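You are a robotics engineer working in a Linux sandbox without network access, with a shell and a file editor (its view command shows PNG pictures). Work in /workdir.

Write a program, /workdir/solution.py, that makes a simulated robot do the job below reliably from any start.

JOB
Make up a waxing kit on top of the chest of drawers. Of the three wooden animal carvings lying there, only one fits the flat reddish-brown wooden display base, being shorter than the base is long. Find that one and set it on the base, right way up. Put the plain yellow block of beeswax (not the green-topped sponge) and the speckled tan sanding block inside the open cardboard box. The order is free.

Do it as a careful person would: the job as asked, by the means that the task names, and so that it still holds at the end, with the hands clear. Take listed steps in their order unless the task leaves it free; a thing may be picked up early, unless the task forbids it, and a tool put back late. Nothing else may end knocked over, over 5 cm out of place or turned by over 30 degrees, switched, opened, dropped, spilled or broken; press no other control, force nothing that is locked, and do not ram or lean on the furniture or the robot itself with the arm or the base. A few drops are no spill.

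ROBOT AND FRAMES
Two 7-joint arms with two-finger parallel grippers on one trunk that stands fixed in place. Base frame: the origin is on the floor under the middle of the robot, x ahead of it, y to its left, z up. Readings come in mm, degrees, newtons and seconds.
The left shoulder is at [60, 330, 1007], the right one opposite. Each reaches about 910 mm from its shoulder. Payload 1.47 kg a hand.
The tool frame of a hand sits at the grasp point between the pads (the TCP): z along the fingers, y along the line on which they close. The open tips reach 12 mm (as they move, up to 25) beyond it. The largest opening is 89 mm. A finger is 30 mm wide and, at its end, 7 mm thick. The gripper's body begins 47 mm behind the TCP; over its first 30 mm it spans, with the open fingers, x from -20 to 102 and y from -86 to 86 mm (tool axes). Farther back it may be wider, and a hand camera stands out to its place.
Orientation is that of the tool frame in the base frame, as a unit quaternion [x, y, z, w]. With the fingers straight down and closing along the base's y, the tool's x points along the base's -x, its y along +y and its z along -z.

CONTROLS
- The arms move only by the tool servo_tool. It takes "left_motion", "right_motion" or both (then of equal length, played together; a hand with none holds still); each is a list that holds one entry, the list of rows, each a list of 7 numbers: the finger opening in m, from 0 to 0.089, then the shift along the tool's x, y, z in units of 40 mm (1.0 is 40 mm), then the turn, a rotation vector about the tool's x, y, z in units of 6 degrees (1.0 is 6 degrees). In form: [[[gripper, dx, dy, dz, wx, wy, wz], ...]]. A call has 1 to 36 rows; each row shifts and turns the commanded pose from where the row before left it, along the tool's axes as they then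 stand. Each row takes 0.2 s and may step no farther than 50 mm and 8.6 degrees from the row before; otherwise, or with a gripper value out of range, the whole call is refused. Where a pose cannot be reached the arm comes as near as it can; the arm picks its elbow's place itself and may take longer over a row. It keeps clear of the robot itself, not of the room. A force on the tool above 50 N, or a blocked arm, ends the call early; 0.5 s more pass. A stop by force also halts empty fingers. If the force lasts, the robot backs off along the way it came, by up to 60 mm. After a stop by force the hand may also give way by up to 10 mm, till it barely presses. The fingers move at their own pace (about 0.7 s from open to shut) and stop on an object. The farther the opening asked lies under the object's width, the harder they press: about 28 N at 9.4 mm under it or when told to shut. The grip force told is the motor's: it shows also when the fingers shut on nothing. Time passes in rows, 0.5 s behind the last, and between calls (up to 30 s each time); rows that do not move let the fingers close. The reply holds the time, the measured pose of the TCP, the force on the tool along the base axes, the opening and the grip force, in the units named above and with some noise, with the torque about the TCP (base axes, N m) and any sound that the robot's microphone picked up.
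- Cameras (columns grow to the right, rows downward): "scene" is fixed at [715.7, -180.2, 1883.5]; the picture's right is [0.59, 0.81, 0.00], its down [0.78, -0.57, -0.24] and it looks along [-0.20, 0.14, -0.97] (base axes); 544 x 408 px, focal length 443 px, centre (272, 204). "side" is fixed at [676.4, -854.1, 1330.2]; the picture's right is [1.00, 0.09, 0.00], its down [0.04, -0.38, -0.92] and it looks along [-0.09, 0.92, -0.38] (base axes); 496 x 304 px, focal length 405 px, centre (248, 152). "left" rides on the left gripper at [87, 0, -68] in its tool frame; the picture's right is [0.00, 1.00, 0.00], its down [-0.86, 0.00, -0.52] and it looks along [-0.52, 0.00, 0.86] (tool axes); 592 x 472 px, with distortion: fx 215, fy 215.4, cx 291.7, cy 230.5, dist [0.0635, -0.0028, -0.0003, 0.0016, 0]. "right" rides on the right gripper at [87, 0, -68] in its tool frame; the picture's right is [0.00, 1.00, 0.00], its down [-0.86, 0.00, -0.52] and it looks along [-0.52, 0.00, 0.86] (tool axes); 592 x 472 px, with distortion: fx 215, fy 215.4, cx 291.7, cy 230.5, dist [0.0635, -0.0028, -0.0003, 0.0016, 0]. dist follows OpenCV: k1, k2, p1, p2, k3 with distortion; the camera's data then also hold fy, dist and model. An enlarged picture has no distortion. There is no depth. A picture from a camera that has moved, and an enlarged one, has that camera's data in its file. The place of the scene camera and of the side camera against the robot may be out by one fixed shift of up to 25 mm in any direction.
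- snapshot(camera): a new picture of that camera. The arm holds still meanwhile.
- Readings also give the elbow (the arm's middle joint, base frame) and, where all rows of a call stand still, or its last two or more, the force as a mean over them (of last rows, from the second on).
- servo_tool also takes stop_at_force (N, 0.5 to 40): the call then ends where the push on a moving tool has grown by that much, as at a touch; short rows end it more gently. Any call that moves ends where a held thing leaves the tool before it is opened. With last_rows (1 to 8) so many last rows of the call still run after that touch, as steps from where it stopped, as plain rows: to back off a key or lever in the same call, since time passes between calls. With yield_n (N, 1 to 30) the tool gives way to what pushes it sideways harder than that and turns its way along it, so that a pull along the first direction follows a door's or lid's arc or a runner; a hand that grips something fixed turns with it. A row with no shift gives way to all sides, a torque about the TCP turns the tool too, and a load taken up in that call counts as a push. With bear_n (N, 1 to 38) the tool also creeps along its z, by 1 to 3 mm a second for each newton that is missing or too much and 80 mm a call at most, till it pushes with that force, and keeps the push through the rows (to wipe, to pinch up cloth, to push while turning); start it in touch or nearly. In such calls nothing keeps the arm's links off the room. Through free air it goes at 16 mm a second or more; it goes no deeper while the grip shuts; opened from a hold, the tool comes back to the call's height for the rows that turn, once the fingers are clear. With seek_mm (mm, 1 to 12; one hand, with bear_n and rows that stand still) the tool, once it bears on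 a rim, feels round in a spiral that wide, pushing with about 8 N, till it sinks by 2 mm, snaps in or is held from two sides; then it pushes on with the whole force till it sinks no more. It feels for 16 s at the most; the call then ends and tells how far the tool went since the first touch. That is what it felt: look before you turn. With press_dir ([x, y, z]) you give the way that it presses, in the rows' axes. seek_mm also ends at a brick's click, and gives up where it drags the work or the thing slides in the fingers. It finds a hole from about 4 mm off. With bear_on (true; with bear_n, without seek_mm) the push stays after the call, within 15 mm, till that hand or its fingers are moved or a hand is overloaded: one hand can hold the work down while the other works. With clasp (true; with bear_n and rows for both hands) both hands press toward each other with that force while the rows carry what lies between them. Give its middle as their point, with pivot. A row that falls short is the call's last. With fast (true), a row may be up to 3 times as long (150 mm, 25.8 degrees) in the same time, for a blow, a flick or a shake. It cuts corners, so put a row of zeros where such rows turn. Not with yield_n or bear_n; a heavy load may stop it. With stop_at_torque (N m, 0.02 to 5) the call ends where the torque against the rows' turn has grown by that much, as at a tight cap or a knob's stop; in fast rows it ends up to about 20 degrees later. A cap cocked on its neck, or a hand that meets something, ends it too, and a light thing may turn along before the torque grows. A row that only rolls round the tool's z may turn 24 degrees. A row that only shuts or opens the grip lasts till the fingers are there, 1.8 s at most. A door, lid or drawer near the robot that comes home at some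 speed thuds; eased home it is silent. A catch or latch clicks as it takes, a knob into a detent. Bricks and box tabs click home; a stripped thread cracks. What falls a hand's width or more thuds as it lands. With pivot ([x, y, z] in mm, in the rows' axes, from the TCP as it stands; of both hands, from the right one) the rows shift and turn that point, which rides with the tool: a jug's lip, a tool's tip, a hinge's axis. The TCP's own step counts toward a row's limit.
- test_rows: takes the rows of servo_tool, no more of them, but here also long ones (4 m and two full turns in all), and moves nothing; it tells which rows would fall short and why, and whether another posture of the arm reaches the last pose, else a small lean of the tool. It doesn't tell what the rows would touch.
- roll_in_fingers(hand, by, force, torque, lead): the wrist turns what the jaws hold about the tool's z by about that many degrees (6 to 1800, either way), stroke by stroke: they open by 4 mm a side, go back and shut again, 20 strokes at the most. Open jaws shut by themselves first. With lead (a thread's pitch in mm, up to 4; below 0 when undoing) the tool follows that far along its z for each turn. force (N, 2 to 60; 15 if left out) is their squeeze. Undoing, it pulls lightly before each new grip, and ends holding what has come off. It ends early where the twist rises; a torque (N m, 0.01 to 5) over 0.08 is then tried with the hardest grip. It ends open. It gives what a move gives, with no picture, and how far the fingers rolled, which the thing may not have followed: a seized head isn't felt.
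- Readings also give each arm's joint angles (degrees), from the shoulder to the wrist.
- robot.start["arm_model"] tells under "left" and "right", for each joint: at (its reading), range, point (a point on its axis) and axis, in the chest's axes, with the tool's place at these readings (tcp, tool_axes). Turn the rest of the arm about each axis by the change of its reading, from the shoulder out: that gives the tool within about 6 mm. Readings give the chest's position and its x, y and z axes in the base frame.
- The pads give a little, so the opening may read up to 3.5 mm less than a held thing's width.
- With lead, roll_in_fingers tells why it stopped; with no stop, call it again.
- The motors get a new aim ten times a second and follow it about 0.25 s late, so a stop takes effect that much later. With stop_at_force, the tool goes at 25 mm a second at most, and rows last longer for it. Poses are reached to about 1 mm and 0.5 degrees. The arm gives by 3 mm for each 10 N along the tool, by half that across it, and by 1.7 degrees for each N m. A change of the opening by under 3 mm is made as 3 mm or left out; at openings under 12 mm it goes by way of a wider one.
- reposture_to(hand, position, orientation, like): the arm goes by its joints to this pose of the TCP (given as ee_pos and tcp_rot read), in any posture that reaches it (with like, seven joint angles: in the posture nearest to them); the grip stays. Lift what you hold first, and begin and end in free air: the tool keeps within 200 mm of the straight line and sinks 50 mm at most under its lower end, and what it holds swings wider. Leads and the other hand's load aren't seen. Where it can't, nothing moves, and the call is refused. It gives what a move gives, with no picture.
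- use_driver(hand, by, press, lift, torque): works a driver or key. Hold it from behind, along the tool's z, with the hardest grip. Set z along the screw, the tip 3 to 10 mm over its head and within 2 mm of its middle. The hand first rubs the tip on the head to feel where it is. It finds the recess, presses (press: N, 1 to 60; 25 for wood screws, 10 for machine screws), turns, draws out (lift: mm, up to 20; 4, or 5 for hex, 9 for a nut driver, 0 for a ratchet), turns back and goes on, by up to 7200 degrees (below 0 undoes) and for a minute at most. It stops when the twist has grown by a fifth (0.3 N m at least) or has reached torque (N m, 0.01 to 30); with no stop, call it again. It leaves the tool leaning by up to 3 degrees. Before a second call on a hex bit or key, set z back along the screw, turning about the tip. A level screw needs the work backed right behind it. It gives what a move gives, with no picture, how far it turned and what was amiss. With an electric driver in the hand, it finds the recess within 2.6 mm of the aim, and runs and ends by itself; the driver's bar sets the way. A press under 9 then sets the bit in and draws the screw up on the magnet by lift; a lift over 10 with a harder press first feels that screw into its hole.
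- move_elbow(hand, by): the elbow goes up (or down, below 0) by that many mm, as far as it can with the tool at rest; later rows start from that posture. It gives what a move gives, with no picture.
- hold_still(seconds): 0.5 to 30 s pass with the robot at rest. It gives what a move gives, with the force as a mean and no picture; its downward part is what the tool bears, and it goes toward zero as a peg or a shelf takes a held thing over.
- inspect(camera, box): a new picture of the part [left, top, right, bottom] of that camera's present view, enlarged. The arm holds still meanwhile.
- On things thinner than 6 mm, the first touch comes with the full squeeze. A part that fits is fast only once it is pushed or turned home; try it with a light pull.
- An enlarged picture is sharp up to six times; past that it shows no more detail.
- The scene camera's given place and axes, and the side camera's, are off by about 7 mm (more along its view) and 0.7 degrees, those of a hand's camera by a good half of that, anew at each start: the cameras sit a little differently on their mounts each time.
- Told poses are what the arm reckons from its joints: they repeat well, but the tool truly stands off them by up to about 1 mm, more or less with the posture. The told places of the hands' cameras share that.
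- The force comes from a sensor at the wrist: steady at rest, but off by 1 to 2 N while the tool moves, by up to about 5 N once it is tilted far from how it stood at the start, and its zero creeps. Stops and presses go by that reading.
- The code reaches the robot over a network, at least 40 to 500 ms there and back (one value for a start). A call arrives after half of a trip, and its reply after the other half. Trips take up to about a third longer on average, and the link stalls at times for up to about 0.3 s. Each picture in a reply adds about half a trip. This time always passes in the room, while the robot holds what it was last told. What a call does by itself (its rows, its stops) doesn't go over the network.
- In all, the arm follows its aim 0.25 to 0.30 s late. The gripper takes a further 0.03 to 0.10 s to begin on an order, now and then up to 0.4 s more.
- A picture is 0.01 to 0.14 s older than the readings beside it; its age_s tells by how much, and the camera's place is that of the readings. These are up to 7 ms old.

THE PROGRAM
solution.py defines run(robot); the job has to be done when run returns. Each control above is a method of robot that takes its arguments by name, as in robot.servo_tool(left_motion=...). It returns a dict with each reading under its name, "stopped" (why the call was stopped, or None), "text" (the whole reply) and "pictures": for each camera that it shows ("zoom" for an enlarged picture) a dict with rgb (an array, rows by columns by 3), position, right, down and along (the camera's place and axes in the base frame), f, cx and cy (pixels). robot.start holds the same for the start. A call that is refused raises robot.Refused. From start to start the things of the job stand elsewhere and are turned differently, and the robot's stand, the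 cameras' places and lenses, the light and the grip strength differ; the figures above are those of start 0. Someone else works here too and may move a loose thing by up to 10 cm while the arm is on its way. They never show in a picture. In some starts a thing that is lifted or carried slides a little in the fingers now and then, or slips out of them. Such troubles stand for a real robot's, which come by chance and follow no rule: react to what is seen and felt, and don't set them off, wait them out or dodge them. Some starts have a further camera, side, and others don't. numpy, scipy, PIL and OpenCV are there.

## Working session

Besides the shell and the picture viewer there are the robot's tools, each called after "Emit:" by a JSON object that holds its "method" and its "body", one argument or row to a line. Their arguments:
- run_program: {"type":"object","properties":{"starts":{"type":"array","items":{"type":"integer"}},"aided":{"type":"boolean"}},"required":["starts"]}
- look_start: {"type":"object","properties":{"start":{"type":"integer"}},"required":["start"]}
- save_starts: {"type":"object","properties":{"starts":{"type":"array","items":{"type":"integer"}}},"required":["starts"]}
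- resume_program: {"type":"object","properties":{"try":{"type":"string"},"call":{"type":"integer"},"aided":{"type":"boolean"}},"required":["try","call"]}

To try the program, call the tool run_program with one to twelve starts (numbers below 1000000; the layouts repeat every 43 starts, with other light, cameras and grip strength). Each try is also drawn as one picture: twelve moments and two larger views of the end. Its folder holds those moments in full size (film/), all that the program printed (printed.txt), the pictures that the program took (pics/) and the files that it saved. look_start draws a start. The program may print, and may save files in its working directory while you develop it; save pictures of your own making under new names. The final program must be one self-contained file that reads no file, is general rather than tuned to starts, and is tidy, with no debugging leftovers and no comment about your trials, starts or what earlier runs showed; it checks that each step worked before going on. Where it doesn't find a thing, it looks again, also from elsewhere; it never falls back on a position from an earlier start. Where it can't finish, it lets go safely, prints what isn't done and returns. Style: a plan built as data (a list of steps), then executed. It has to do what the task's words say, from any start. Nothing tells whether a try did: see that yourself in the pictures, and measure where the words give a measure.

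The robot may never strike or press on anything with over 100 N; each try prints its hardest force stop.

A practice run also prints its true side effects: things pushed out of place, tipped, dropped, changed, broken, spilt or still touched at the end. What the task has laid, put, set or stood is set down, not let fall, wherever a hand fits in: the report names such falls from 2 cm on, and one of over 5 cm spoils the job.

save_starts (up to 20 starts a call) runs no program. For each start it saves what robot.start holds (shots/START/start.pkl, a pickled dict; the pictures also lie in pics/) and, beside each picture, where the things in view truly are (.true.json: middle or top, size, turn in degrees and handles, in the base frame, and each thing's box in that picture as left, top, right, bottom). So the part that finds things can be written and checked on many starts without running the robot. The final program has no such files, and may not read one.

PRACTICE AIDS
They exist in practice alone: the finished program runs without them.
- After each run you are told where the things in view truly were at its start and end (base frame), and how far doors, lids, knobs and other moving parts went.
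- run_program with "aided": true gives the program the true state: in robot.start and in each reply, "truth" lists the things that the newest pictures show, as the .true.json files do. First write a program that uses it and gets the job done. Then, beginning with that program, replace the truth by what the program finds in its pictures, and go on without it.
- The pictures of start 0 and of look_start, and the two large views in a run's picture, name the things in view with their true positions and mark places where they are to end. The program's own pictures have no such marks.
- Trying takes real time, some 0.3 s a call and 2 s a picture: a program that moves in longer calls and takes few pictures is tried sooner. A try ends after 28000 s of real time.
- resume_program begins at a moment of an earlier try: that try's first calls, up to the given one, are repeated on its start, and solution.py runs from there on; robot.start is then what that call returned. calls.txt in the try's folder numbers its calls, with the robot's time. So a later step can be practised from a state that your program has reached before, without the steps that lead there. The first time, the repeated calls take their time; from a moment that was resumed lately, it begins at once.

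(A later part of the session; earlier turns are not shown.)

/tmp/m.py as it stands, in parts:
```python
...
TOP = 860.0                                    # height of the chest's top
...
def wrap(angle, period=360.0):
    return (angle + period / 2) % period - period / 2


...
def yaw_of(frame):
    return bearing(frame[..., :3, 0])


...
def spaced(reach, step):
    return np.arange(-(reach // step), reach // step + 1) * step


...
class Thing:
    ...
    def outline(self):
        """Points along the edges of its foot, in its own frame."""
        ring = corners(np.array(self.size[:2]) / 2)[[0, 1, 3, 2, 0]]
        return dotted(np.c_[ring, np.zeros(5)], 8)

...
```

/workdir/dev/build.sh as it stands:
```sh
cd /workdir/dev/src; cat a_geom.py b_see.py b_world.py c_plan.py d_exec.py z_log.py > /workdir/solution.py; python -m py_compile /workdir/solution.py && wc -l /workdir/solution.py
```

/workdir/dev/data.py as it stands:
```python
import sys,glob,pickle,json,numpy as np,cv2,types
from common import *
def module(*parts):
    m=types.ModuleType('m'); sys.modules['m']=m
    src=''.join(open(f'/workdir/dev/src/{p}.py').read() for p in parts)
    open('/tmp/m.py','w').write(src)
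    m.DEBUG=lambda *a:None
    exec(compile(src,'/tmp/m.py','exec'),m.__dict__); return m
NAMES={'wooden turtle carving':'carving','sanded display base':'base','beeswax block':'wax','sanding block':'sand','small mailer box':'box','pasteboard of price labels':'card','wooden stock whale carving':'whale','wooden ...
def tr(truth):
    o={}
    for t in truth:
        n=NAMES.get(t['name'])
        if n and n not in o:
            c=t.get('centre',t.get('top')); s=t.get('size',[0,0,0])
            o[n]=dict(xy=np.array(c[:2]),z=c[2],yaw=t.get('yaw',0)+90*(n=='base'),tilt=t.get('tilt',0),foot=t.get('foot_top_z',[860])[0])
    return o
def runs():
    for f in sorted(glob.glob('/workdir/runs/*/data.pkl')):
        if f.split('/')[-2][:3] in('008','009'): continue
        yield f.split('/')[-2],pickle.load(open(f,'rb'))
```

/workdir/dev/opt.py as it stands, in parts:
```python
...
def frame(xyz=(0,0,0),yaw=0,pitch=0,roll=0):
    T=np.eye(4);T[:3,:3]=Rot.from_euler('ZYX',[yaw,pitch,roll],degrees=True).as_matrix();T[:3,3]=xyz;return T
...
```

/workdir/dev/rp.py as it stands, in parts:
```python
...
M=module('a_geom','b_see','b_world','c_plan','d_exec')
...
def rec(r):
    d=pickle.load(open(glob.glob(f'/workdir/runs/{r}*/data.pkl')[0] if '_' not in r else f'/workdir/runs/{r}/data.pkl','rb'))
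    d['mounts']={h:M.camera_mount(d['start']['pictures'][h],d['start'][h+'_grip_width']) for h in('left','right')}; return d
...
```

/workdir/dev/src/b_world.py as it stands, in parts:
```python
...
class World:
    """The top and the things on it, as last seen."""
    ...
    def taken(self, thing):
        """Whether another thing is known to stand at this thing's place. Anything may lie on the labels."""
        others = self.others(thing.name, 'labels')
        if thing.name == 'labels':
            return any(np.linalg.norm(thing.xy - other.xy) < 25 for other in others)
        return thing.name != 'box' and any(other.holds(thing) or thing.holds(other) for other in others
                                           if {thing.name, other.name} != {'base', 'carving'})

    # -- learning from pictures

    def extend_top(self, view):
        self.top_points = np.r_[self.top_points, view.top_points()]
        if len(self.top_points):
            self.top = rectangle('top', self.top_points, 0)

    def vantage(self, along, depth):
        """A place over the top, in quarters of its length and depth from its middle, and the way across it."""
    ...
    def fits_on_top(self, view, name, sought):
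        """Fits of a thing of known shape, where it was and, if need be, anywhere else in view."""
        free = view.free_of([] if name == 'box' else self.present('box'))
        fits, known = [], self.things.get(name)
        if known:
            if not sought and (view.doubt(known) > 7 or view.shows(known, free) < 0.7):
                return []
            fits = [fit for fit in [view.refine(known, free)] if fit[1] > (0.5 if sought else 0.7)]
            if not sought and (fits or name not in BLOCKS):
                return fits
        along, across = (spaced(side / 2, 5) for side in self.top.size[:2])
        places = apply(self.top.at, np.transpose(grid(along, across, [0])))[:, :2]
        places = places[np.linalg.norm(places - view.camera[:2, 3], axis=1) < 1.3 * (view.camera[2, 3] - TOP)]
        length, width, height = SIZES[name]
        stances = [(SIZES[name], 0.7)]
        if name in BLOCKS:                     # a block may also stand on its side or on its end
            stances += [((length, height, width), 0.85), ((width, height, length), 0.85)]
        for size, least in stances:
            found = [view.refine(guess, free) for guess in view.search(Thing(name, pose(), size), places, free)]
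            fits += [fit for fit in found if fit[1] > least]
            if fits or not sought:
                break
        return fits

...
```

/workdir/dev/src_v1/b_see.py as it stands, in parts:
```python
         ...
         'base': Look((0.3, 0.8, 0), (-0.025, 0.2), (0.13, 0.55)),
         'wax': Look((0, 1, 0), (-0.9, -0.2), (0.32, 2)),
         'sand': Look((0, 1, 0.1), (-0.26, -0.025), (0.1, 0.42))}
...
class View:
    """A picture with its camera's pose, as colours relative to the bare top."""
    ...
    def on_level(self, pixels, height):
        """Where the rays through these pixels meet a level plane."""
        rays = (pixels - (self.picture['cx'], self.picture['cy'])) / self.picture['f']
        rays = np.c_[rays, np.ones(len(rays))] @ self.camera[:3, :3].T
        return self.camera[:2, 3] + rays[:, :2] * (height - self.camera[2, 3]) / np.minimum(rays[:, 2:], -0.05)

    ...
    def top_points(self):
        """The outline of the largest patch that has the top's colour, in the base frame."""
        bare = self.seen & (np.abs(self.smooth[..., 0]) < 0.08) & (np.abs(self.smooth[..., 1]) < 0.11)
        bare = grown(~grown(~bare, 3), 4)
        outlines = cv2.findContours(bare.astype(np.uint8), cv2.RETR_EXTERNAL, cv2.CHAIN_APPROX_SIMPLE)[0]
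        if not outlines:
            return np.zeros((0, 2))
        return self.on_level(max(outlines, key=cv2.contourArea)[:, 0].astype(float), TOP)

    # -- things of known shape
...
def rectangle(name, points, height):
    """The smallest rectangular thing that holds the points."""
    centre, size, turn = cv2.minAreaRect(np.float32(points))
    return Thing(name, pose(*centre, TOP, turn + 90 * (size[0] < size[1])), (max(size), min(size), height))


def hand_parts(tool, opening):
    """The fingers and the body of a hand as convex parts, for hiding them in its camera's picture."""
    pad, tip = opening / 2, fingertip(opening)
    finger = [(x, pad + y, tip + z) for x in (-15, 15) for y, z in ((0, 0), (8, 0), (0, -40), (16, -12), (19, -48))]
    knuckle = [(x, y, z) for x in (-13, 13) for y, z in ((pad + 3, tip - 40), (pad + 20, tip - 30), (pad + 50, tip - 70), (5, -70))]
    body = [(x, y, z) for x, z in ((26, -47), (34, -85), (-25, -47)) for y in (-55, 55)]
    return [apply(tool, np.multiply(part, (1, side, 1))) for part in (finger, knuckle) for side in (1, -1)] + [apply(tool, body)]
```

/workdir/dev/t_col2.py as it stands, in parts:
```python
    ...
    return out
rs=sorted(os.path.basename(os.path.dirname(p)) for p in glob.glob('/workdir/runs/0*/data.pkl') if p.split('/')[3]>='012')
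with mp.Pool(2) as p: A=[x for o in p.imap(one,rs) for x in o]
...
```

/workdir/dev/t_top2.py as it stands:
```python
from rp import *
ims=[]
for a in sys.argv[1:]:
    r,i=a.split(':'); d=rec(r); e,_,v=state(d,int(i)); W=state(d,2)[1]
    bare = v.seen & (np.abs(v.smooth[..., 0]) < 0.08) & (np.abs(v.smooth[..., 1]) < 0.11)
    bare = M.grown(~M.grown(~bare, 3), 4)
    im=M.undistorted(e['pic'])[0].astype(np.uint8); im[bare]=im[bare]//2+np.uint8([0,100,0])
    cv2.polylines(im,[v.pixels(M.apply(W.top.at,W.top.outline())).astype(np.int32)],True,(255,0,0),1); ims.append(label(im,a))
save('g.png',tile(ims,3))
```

View /workdir/view/g.png

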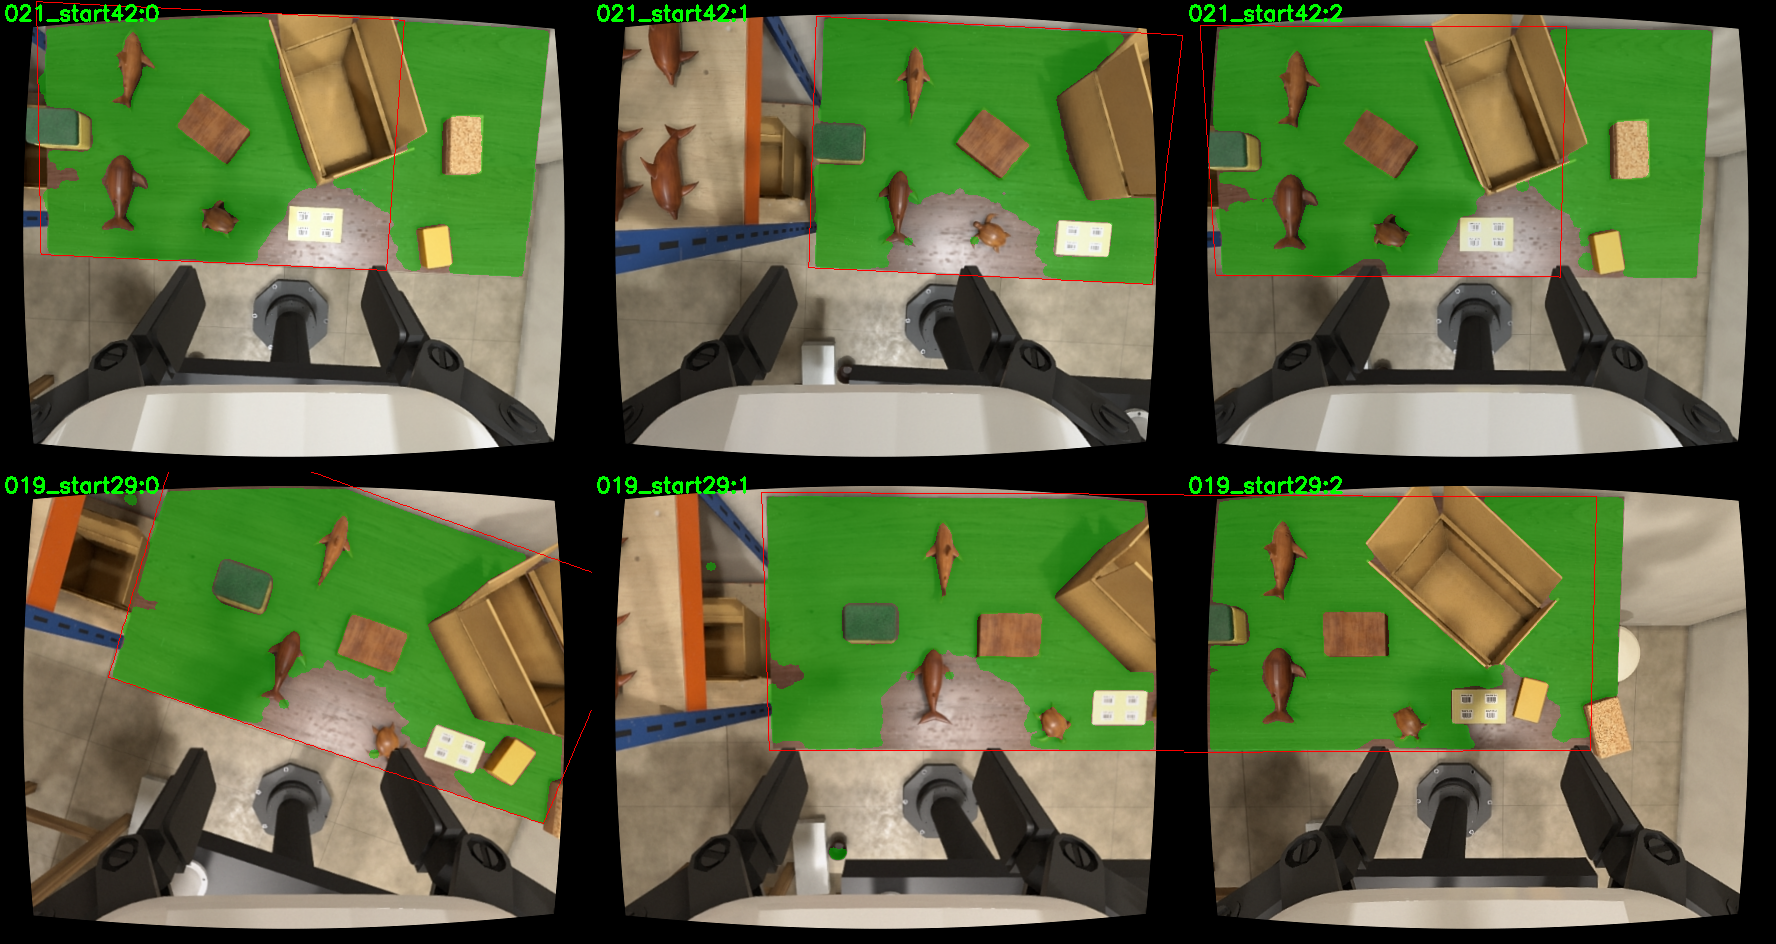

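```bash
cd /workdir/dev; cat > t_top3.py <<'E'
from rp import *
import os
rs=sorted(os.path.basename(os.path.dirname(p)) for p in glob.glob('/workdir/runs/0*/data.pkl') if p.split('/')[3]>='012')
out=[]
for r in rs:
    d=rec(r); W=M.World(); s=[]
    for i in range(3):
        e=d['data'][i]; W.extend_top(M.View(e['pic'],e['at']@d['mounts'][e['hand']],M.hand_parts(e['at'],e['width']))); s.append('%.0fx%.0f'%W.top.size[:2])
    sc=M.rectangle('top',M.View(d['start']['pictures']['scene']).top_points(),0)
    out.append(f"{r[4:].replace('start','')}: {s[0]} {s[2]} y{M.wrap(M.yaw_of(W.top.at)-90,180):.0f} sc{np.linalg.norm(sc.xy-W.top.xy):.0f}")
for i in range(0,len(out),4): print(' | '.join(o.ljust(36) for o in out[i:i+4]))
E
python t_top3.py; python - <<'E'
def edit(p,*pairs):
    s=open('src/'+p).read()
    for a,b in pairs:
        assert s.count(a)==1,(p,a)
        s=s.replace(a,b)
    open('src/'+p,'w').write(s)
edit('b_see.py',
('''        """The outline of the largest patch that has the top's colour, in the base frame."""
''','''        """The outlines of the large patches that have the top's colour, in the base frame."""
'''),
('''        if not outlines:
            return np.zeros((0, 2))
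        return self.on_level(max(outlines, key=cv2.contourArea)[:, 0].astype(float), TOP)
''','''        areas = [cv2.contourArea(outline) for outline in outlines]
        large = [outline[:, 0] for outline, area in zip(outlines, areas) if area >= 0.12 * max(areas)]
        return self.on_level(np.concatenate([np.zeros((0, 2)), *large]), TOP)
'''),
("(-0.9, -0.2), (0.32, 2)),","(-0.9, -0.2), (0.2, 2), palest=0.1),"))
edit('b_world.py',("(spaced(side / 2, 5) for side in self.top.size[:2])","(spaced(side / 2 + 15, 5) for side in self.top.size[:2])"))
E
echo; python t_top3.py
```

```text
2: 1057x499 1059x503 y0 sc51         | 3: 983x501 1005x506 y1 sc232         | 10: 1020x499 1024x502 y0 sc12        | 2: 1052x499 1053x505 y0 sc52        
4: 943x498 1002x502 y-0 sc139        | 5: 916x501 1005x503 y0 sc150         | 7: 1007x495 1010x503 y0 sc34         | 8: 1040x498 1039x500 y0 sc14        
11: 649x499 736x502 y0 sc126         | 12: 1005x498 1008x503 y0 sc169       | 13: 994x502 1006x509 y-0 sc64        | 14: 987x498 1008x499 y45 sc176      
15: 986x496 1007x501 y0 sc201        | 16: 998x500 1012x504 y-0 sc146       | 17: 933x499 1007x505 y0 sc251        | 18: 1020x498 1020x500 y0 sc18       
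19: 1017x499 1017x502 y0 sc24        | 17: 932x500 1006x503 y0 sc252        | 21: 983x497 1011x499 y-0 sc50        | 22: 947x502 1003x504 y0 sc140       
22: 943x502 1003x505 y0 sc140        | 23: 1016x499 1018x503 y-0 sc4        | 24: 1016x501 1016x504 y0 sc7         | 25: 965x494 1004x503 y0 sc195       
26: 1006x500 1008x502 y0 sc147       | 27: 945x499 1007x503 y-0 sc179       | 28: 1004x499 1010x505 y0 sc143       | 29: 954x497 954x505 y0 sc160        
30: 987x497 1009x503 y0 sc42         | 32: 1017x498 1017x500 y45 sc13       | 33: 969x500 1005x505 y0 sc197        | 34: 987x498 1004x503 y0 sc192       
35: 1014x469 1012x507 y-0 sc26       | 36: 984x498 1004x505 y0 sc84         | 37: 956x498 1009x506 y0 sc206        | 38: 1005x491 1006x502 y0 sc33       
39: 958x502 1007x503 y0 sc127        | 40: 1003x498 1012x507 y-0 sc42       | 41: 1036x492 1036x504 y0 sc18        | 42: 562x486 724x500 y0 sc148        
103: 1016x499 1018x504 y-0 sc15      | 1187: 1009x498 1011x502 y0 sc16      | 217: 990x495 1007x504 y0 sc61        | 572: 1004x496 1005x500 y0 sc136     

2: 1057x499 1059x503 y0 sc51         | 3: 983x501 1005x506 y1 sc19          | 10: 1020x499 1024x502 y0 sc12        | 2: 1052x499 1053x505 y0 sc52        
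4: 943x498 1002x502 y-0 sc4          | 5: 916x501 1005x503 y0 sc150         | 7: 1007x495 1010x503 y0 sc34         | 8: 1040x498 1039x500 y0 sc14        
11: 1014x500 1016x505 y0 sc16        | 12: 1005x498 1008x503 y0 sc169       | 13: 994x502 1006x509 y-0 sc64        | 14: 987x498 1008x499 y45 sc3        
15: 986x496 1007x501 y0 sc201        | 16: 998x500 1012x504 y-0 sc21        | 17: 933x499 1007x505 y0 sc29         | 18: 1020x498 1020x500 y0 sc18       
19: 1017x499 1017x502 y0 sc14        | 17: 932x500 1006x503 y0 sc29         | 21: 983x497 1011x499 y-0 sc50        | 22: 947x502 1003x504 y0 sc140       
22: 943x502 1003x505 y0 sc140        | 23: 1016x499 1018x503 y-0 sc4        | 24: 1016x501 1016x504 y0 sc7         | 25: 965x494 1004x503 y0 sc16        
26: 1006x500 1008x502 y0 sc21        | 27: 945x499 1007x503 y-0 sc179       | 28: 1004x499 1010x505 y0 sc15        | 29: 954x497 1007x505 y0 sc187       
30: 987x497 1009x503 y0 sc42         | 32: 1017x498 1017x500 y45 sc13       | 33: 969x500 1005x505 y0 sc197        | 34: 987x498 1004x503 y0 sc10        
35: 1014x476 1014x507 y-0 sc26       | 36: 984x498 1004x505 y0 sc84         | 37: 956x498 1009x506 y0 sc12         | 38: 1005x491 1006x502 y0 sc33       
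39: 958x502 1007x503 y0 sc127        | 40: 1003x498 1012x507 y-0 sc42       | 41: 1036x492 1036x504 y0 sc18        | 42: 1014x498 1015x500 y0 sc18       
103: 1016x499 1018x504 y-0 sc15      | 1187: 1009x498 1011x502 y0 sc16      | 217: 990x495 1007x504 y0 sc61        | 572: 1004x496 1005x500 y0 sc11      
```

```bash
cd /workdir/dev; sed -i 's/W=state(d,2)\[1\]/W=M.World(); [W.extend_top(state(d,k)[2]) for k in range(3)]/' t_top2.py; python t_top2.py 013_start2:0 013_start2:1 013_start2:2 021_start41:0 021_start41:1 021_start41:2
```

```text
(no output)
```

View /workdir/view/g.png

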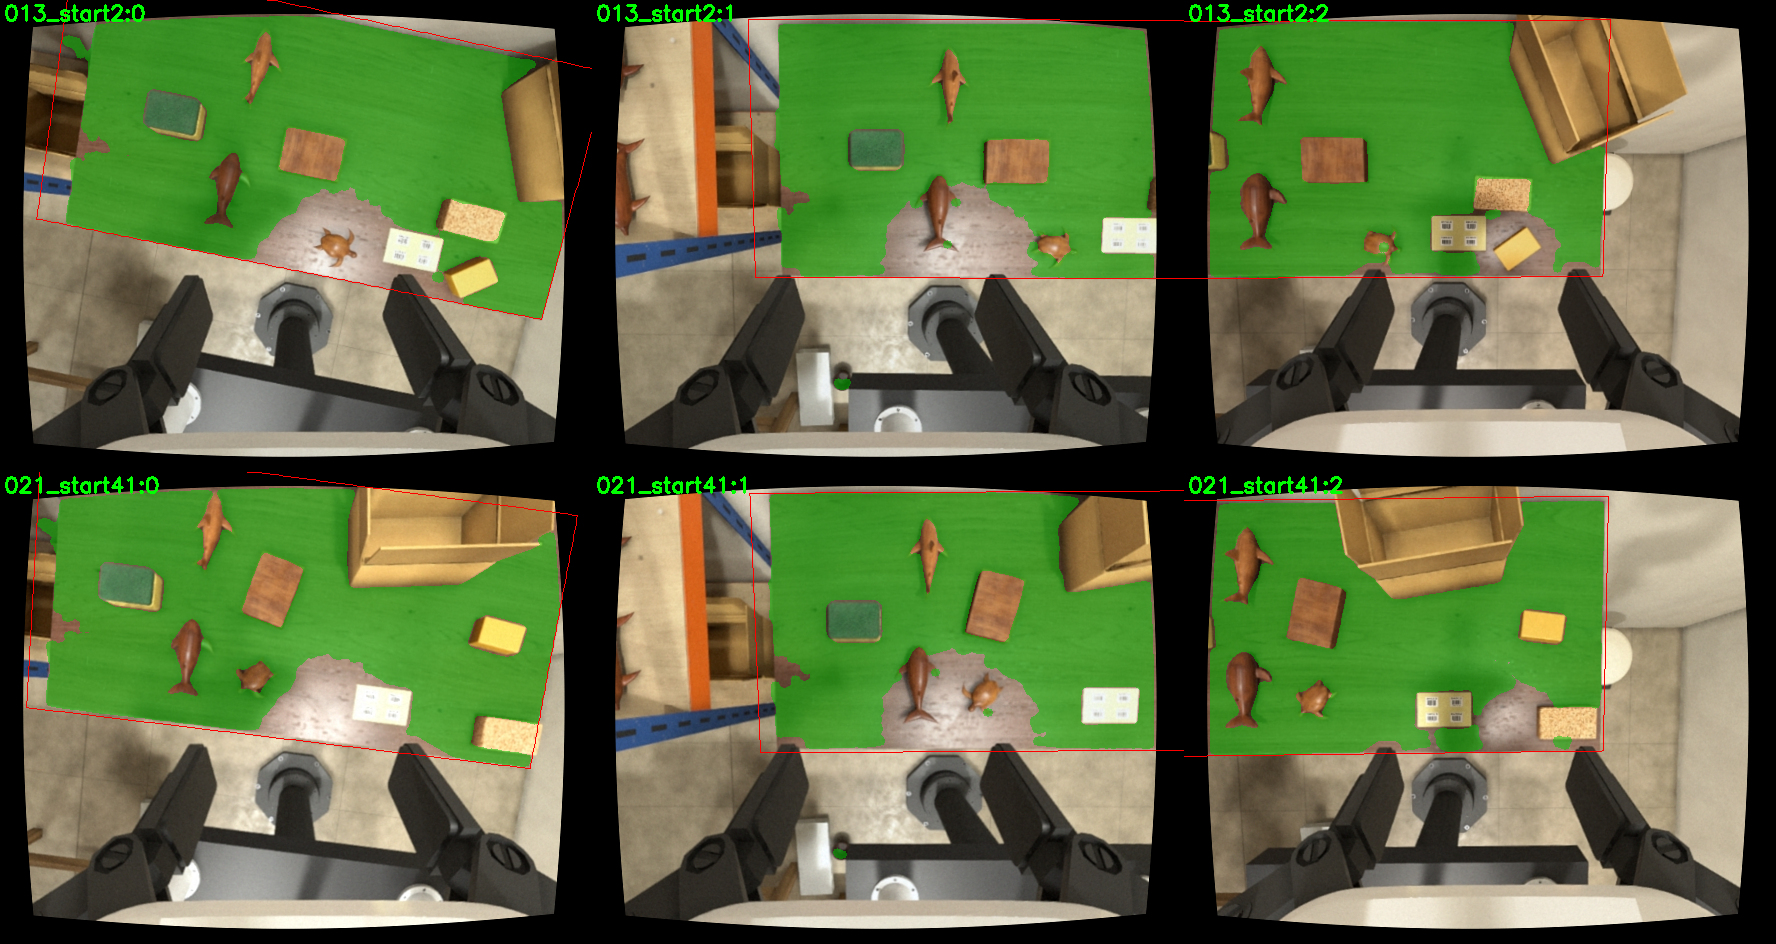

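```bash
cd /workdir/dev; ls -la . src; cat final.py; wc -l src/*.py
```

```text
.:
total 312
drwxr-xr-x 4 agent agent  4096 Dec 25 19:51 .
drwxr-xr-x 9 agent agent  4096 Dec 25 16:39 ..
-rw-r--r-- 1 agent agent   869 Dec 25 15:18 a.py
-rw-r--r-- 1 agent agent   180 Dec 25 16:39 build.sh
-rw-r--r-- 1 agent agent  1107 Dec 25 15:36 c.py
-rw-r--r-- 1 agent agent  1925 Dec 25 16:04 col.py
-rw-r--r-- 1 agent agent  1537 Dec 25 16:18 common.py
-rw-r--r-- 1 agent agent  1162 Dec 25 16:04 data.py
-rw-r--r-- 1 agent agent  5710 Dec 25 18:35 dry.py
-rw-r--r-- 1 agent agent   966 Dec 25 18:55 dry_show.py
-rw-r--r-- 1 agent agent  1178 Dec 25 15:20 e1.py
-rw-r--r-- 1 agent agent  1197 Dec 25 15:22 e2.py
-rw-r--r-- 1 agent agent  1660 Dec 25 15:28 e3.py
-rw-r--r-- 1 agent agent  1162 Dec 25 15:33 f.py
-rw-r--r-- 1 agent agent  3409 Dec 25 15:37 f2.py
-rw-r--r-- 1 agent agent  1078 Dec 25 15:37 f3.py
-rw-r--r-- 1 agent agent   429 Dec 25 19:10 final.py
-rw-r--r-- 1 agent agent 75990 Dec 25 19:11 final_v1.py
-rw-r--r-- 1 agent agent   724 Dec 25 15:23 g.py
-rw-r--r-- 1 agent agent  1659 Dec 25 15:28 kin0.py
-rw-r--r-- 1 agent agent  1878 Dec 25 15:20 lib0.py
-rw-r--r-- 1 agent agent  2360 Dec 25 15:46 opt.py
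-rw-r--r-- 1 agent agent   502 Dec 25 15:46 opt2.py
-rw-r--r-- 1 agent agent   948 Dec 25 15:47 opt3.py
-rw-r--r-- 1 agent agent  1807 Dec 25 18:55 rp.py
drwxr-xr-x 2 agent agent  4096 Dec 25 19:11 src
drwxr-xr-x 2 agent agent  4096 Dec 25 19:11 src_v1
-rw-r--r-- 1 agent agent  1369 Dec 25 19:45 t_all.py
-rw-r--r-- 1 agent agent  1081 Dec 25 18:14 t_axis.py
-rw-r--r-- 1 agent agent   881 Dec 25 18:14 t_blob.py
-rw-r--r-- 1 agent agent   549 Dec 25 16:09 t_cal.py
-rw-r--r-- 1 agent agent  1396 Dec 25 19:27 t_card.py
-rw-r--r-- 1 agent agent   781 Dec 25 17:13 t_carv.py
-rw-r--r-- 1 agent agent  2028 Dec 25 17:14 t_carv2.py
-rw-r--r-- 1 agent agent  2594 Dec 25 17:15 t_carv3.py
-rw-r--r-- 1 agent agent  2220 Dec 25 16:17 t_col.py
-rw-r--r-- 1 agent agent  1603 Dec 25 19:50 t_col2.py
-rw-r--r-- 1 agent agent  1608 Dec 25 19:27 t_conf.py
-rw-r--r-- 1 agent agent  2050 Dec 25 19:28 t_conf2.py
-rw-r--r-- 1 agent agent  2006 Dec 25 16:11 t_fit.py
-rw-r--r-- 1 agent agent   973 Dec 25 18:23 t_flap.py
-rw-r--r-- 1 agent agent   854 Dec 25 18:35 t_held.py
-rw-r--r-- 1 agent agent   690 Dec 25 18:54 t_hid.py
-rw-r--r-- 1 agent agent  1055 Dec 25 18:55 t_hid2.py
-rw-r--r-- 1 agent agent   738 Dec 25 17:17 t_inbox.py
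-rw-r--r-- 1 agent agent  1139 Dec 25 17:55 t_look.py
-rw-r--r-- 1 agent agent  1102 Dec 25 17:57 t_reseat.py
-rw-r--r-- 1 agent agent  1757 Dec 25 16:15 t_search.py
-rw-r--r-- 1 agent agent   795 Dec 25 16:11 t_show.py
-rw-r--r-- 1 agent agent   564 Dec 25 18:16 t_survey.py
-rw-r--r-- 1 agent agent   695 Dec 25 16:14 t_top.py
-rw-r--r-- 1 agent agent   541 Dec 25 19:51 t_top2.py
-rw-r--r-- 1 agent agent   685 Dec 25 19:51 t_top3.py
-rw-r--r-- 1 agent agent  1007 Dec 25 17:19 t_trace.py
-rw-r--r-- 1 agent agent  1132 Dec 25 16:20 t_trace2.py
-rw-r--r-- 1 agent agent  1803 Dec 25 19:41 t_trace3.py
-rw-r--r-- 1 agent agent  1550 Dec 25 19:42 t_trace4.py
-rw-r--r-- 1 agent agent   194 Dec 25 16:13 t_v.py
-rw-r--r-- 1 agent agent   856 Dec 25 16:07 vis.py

src:
total 112
drwxr-xr-x 2 agent agent  4096 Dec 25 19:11 .
drwxr-xr-x 4 agent agent  4096 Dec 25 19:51 ..
-rw-r--r-- 1 agent agent 13876 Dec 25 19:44 a_geom.py
-rw-r--r-- 1 agent agent 17892 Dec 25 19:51 b_see.py
-rw-r--r-- 1 agent agent 10126 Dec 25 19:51 b_world.py
-rw-r--r-- 1 agent agent 16951 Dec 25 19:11 c_plan.py
-rw-r--r-- 1 agent agent 18384 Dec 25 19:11 d_exec.py
-rw-r--r-- 1 agent agent   321 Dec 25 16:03 r1.py
-rw-r--r-- 1 agent agent  3861 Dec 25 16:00 z_aided.py
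-rw-r--r-- 1 agent agent   314 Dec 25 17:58 z_drop.py
-rw-r--r-- 1 agent agent  1994 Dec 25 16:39 z_log.py
import re
s=''.join(open(f'/workdir/dev/src/{n}.py').read() for n in('a_geom','b_see','b_world','c_plan','d_exec'))
s=''.join(l for l in s.splitlines(True) if 'DEBUG(' not in l)
s=s.replace('''        seen = self.world.take_in([view], names, held and held.name)
        return names[0] in seen
''','''        return names[0] in self.world.take_in([view], names, held and held.name)
''')
open('/workdir/solution.py','w').write(s)
  317 src/a_geom.py
  316 src/b_see.py
  193 src/b_world.py
  309 src/c_plan.py
  422 src/d_exec.py
    7 src/r1.py
   68 src/z_aided.py
    7 src/z_drop.py
   30 src/z_log.py
 1669 total
```

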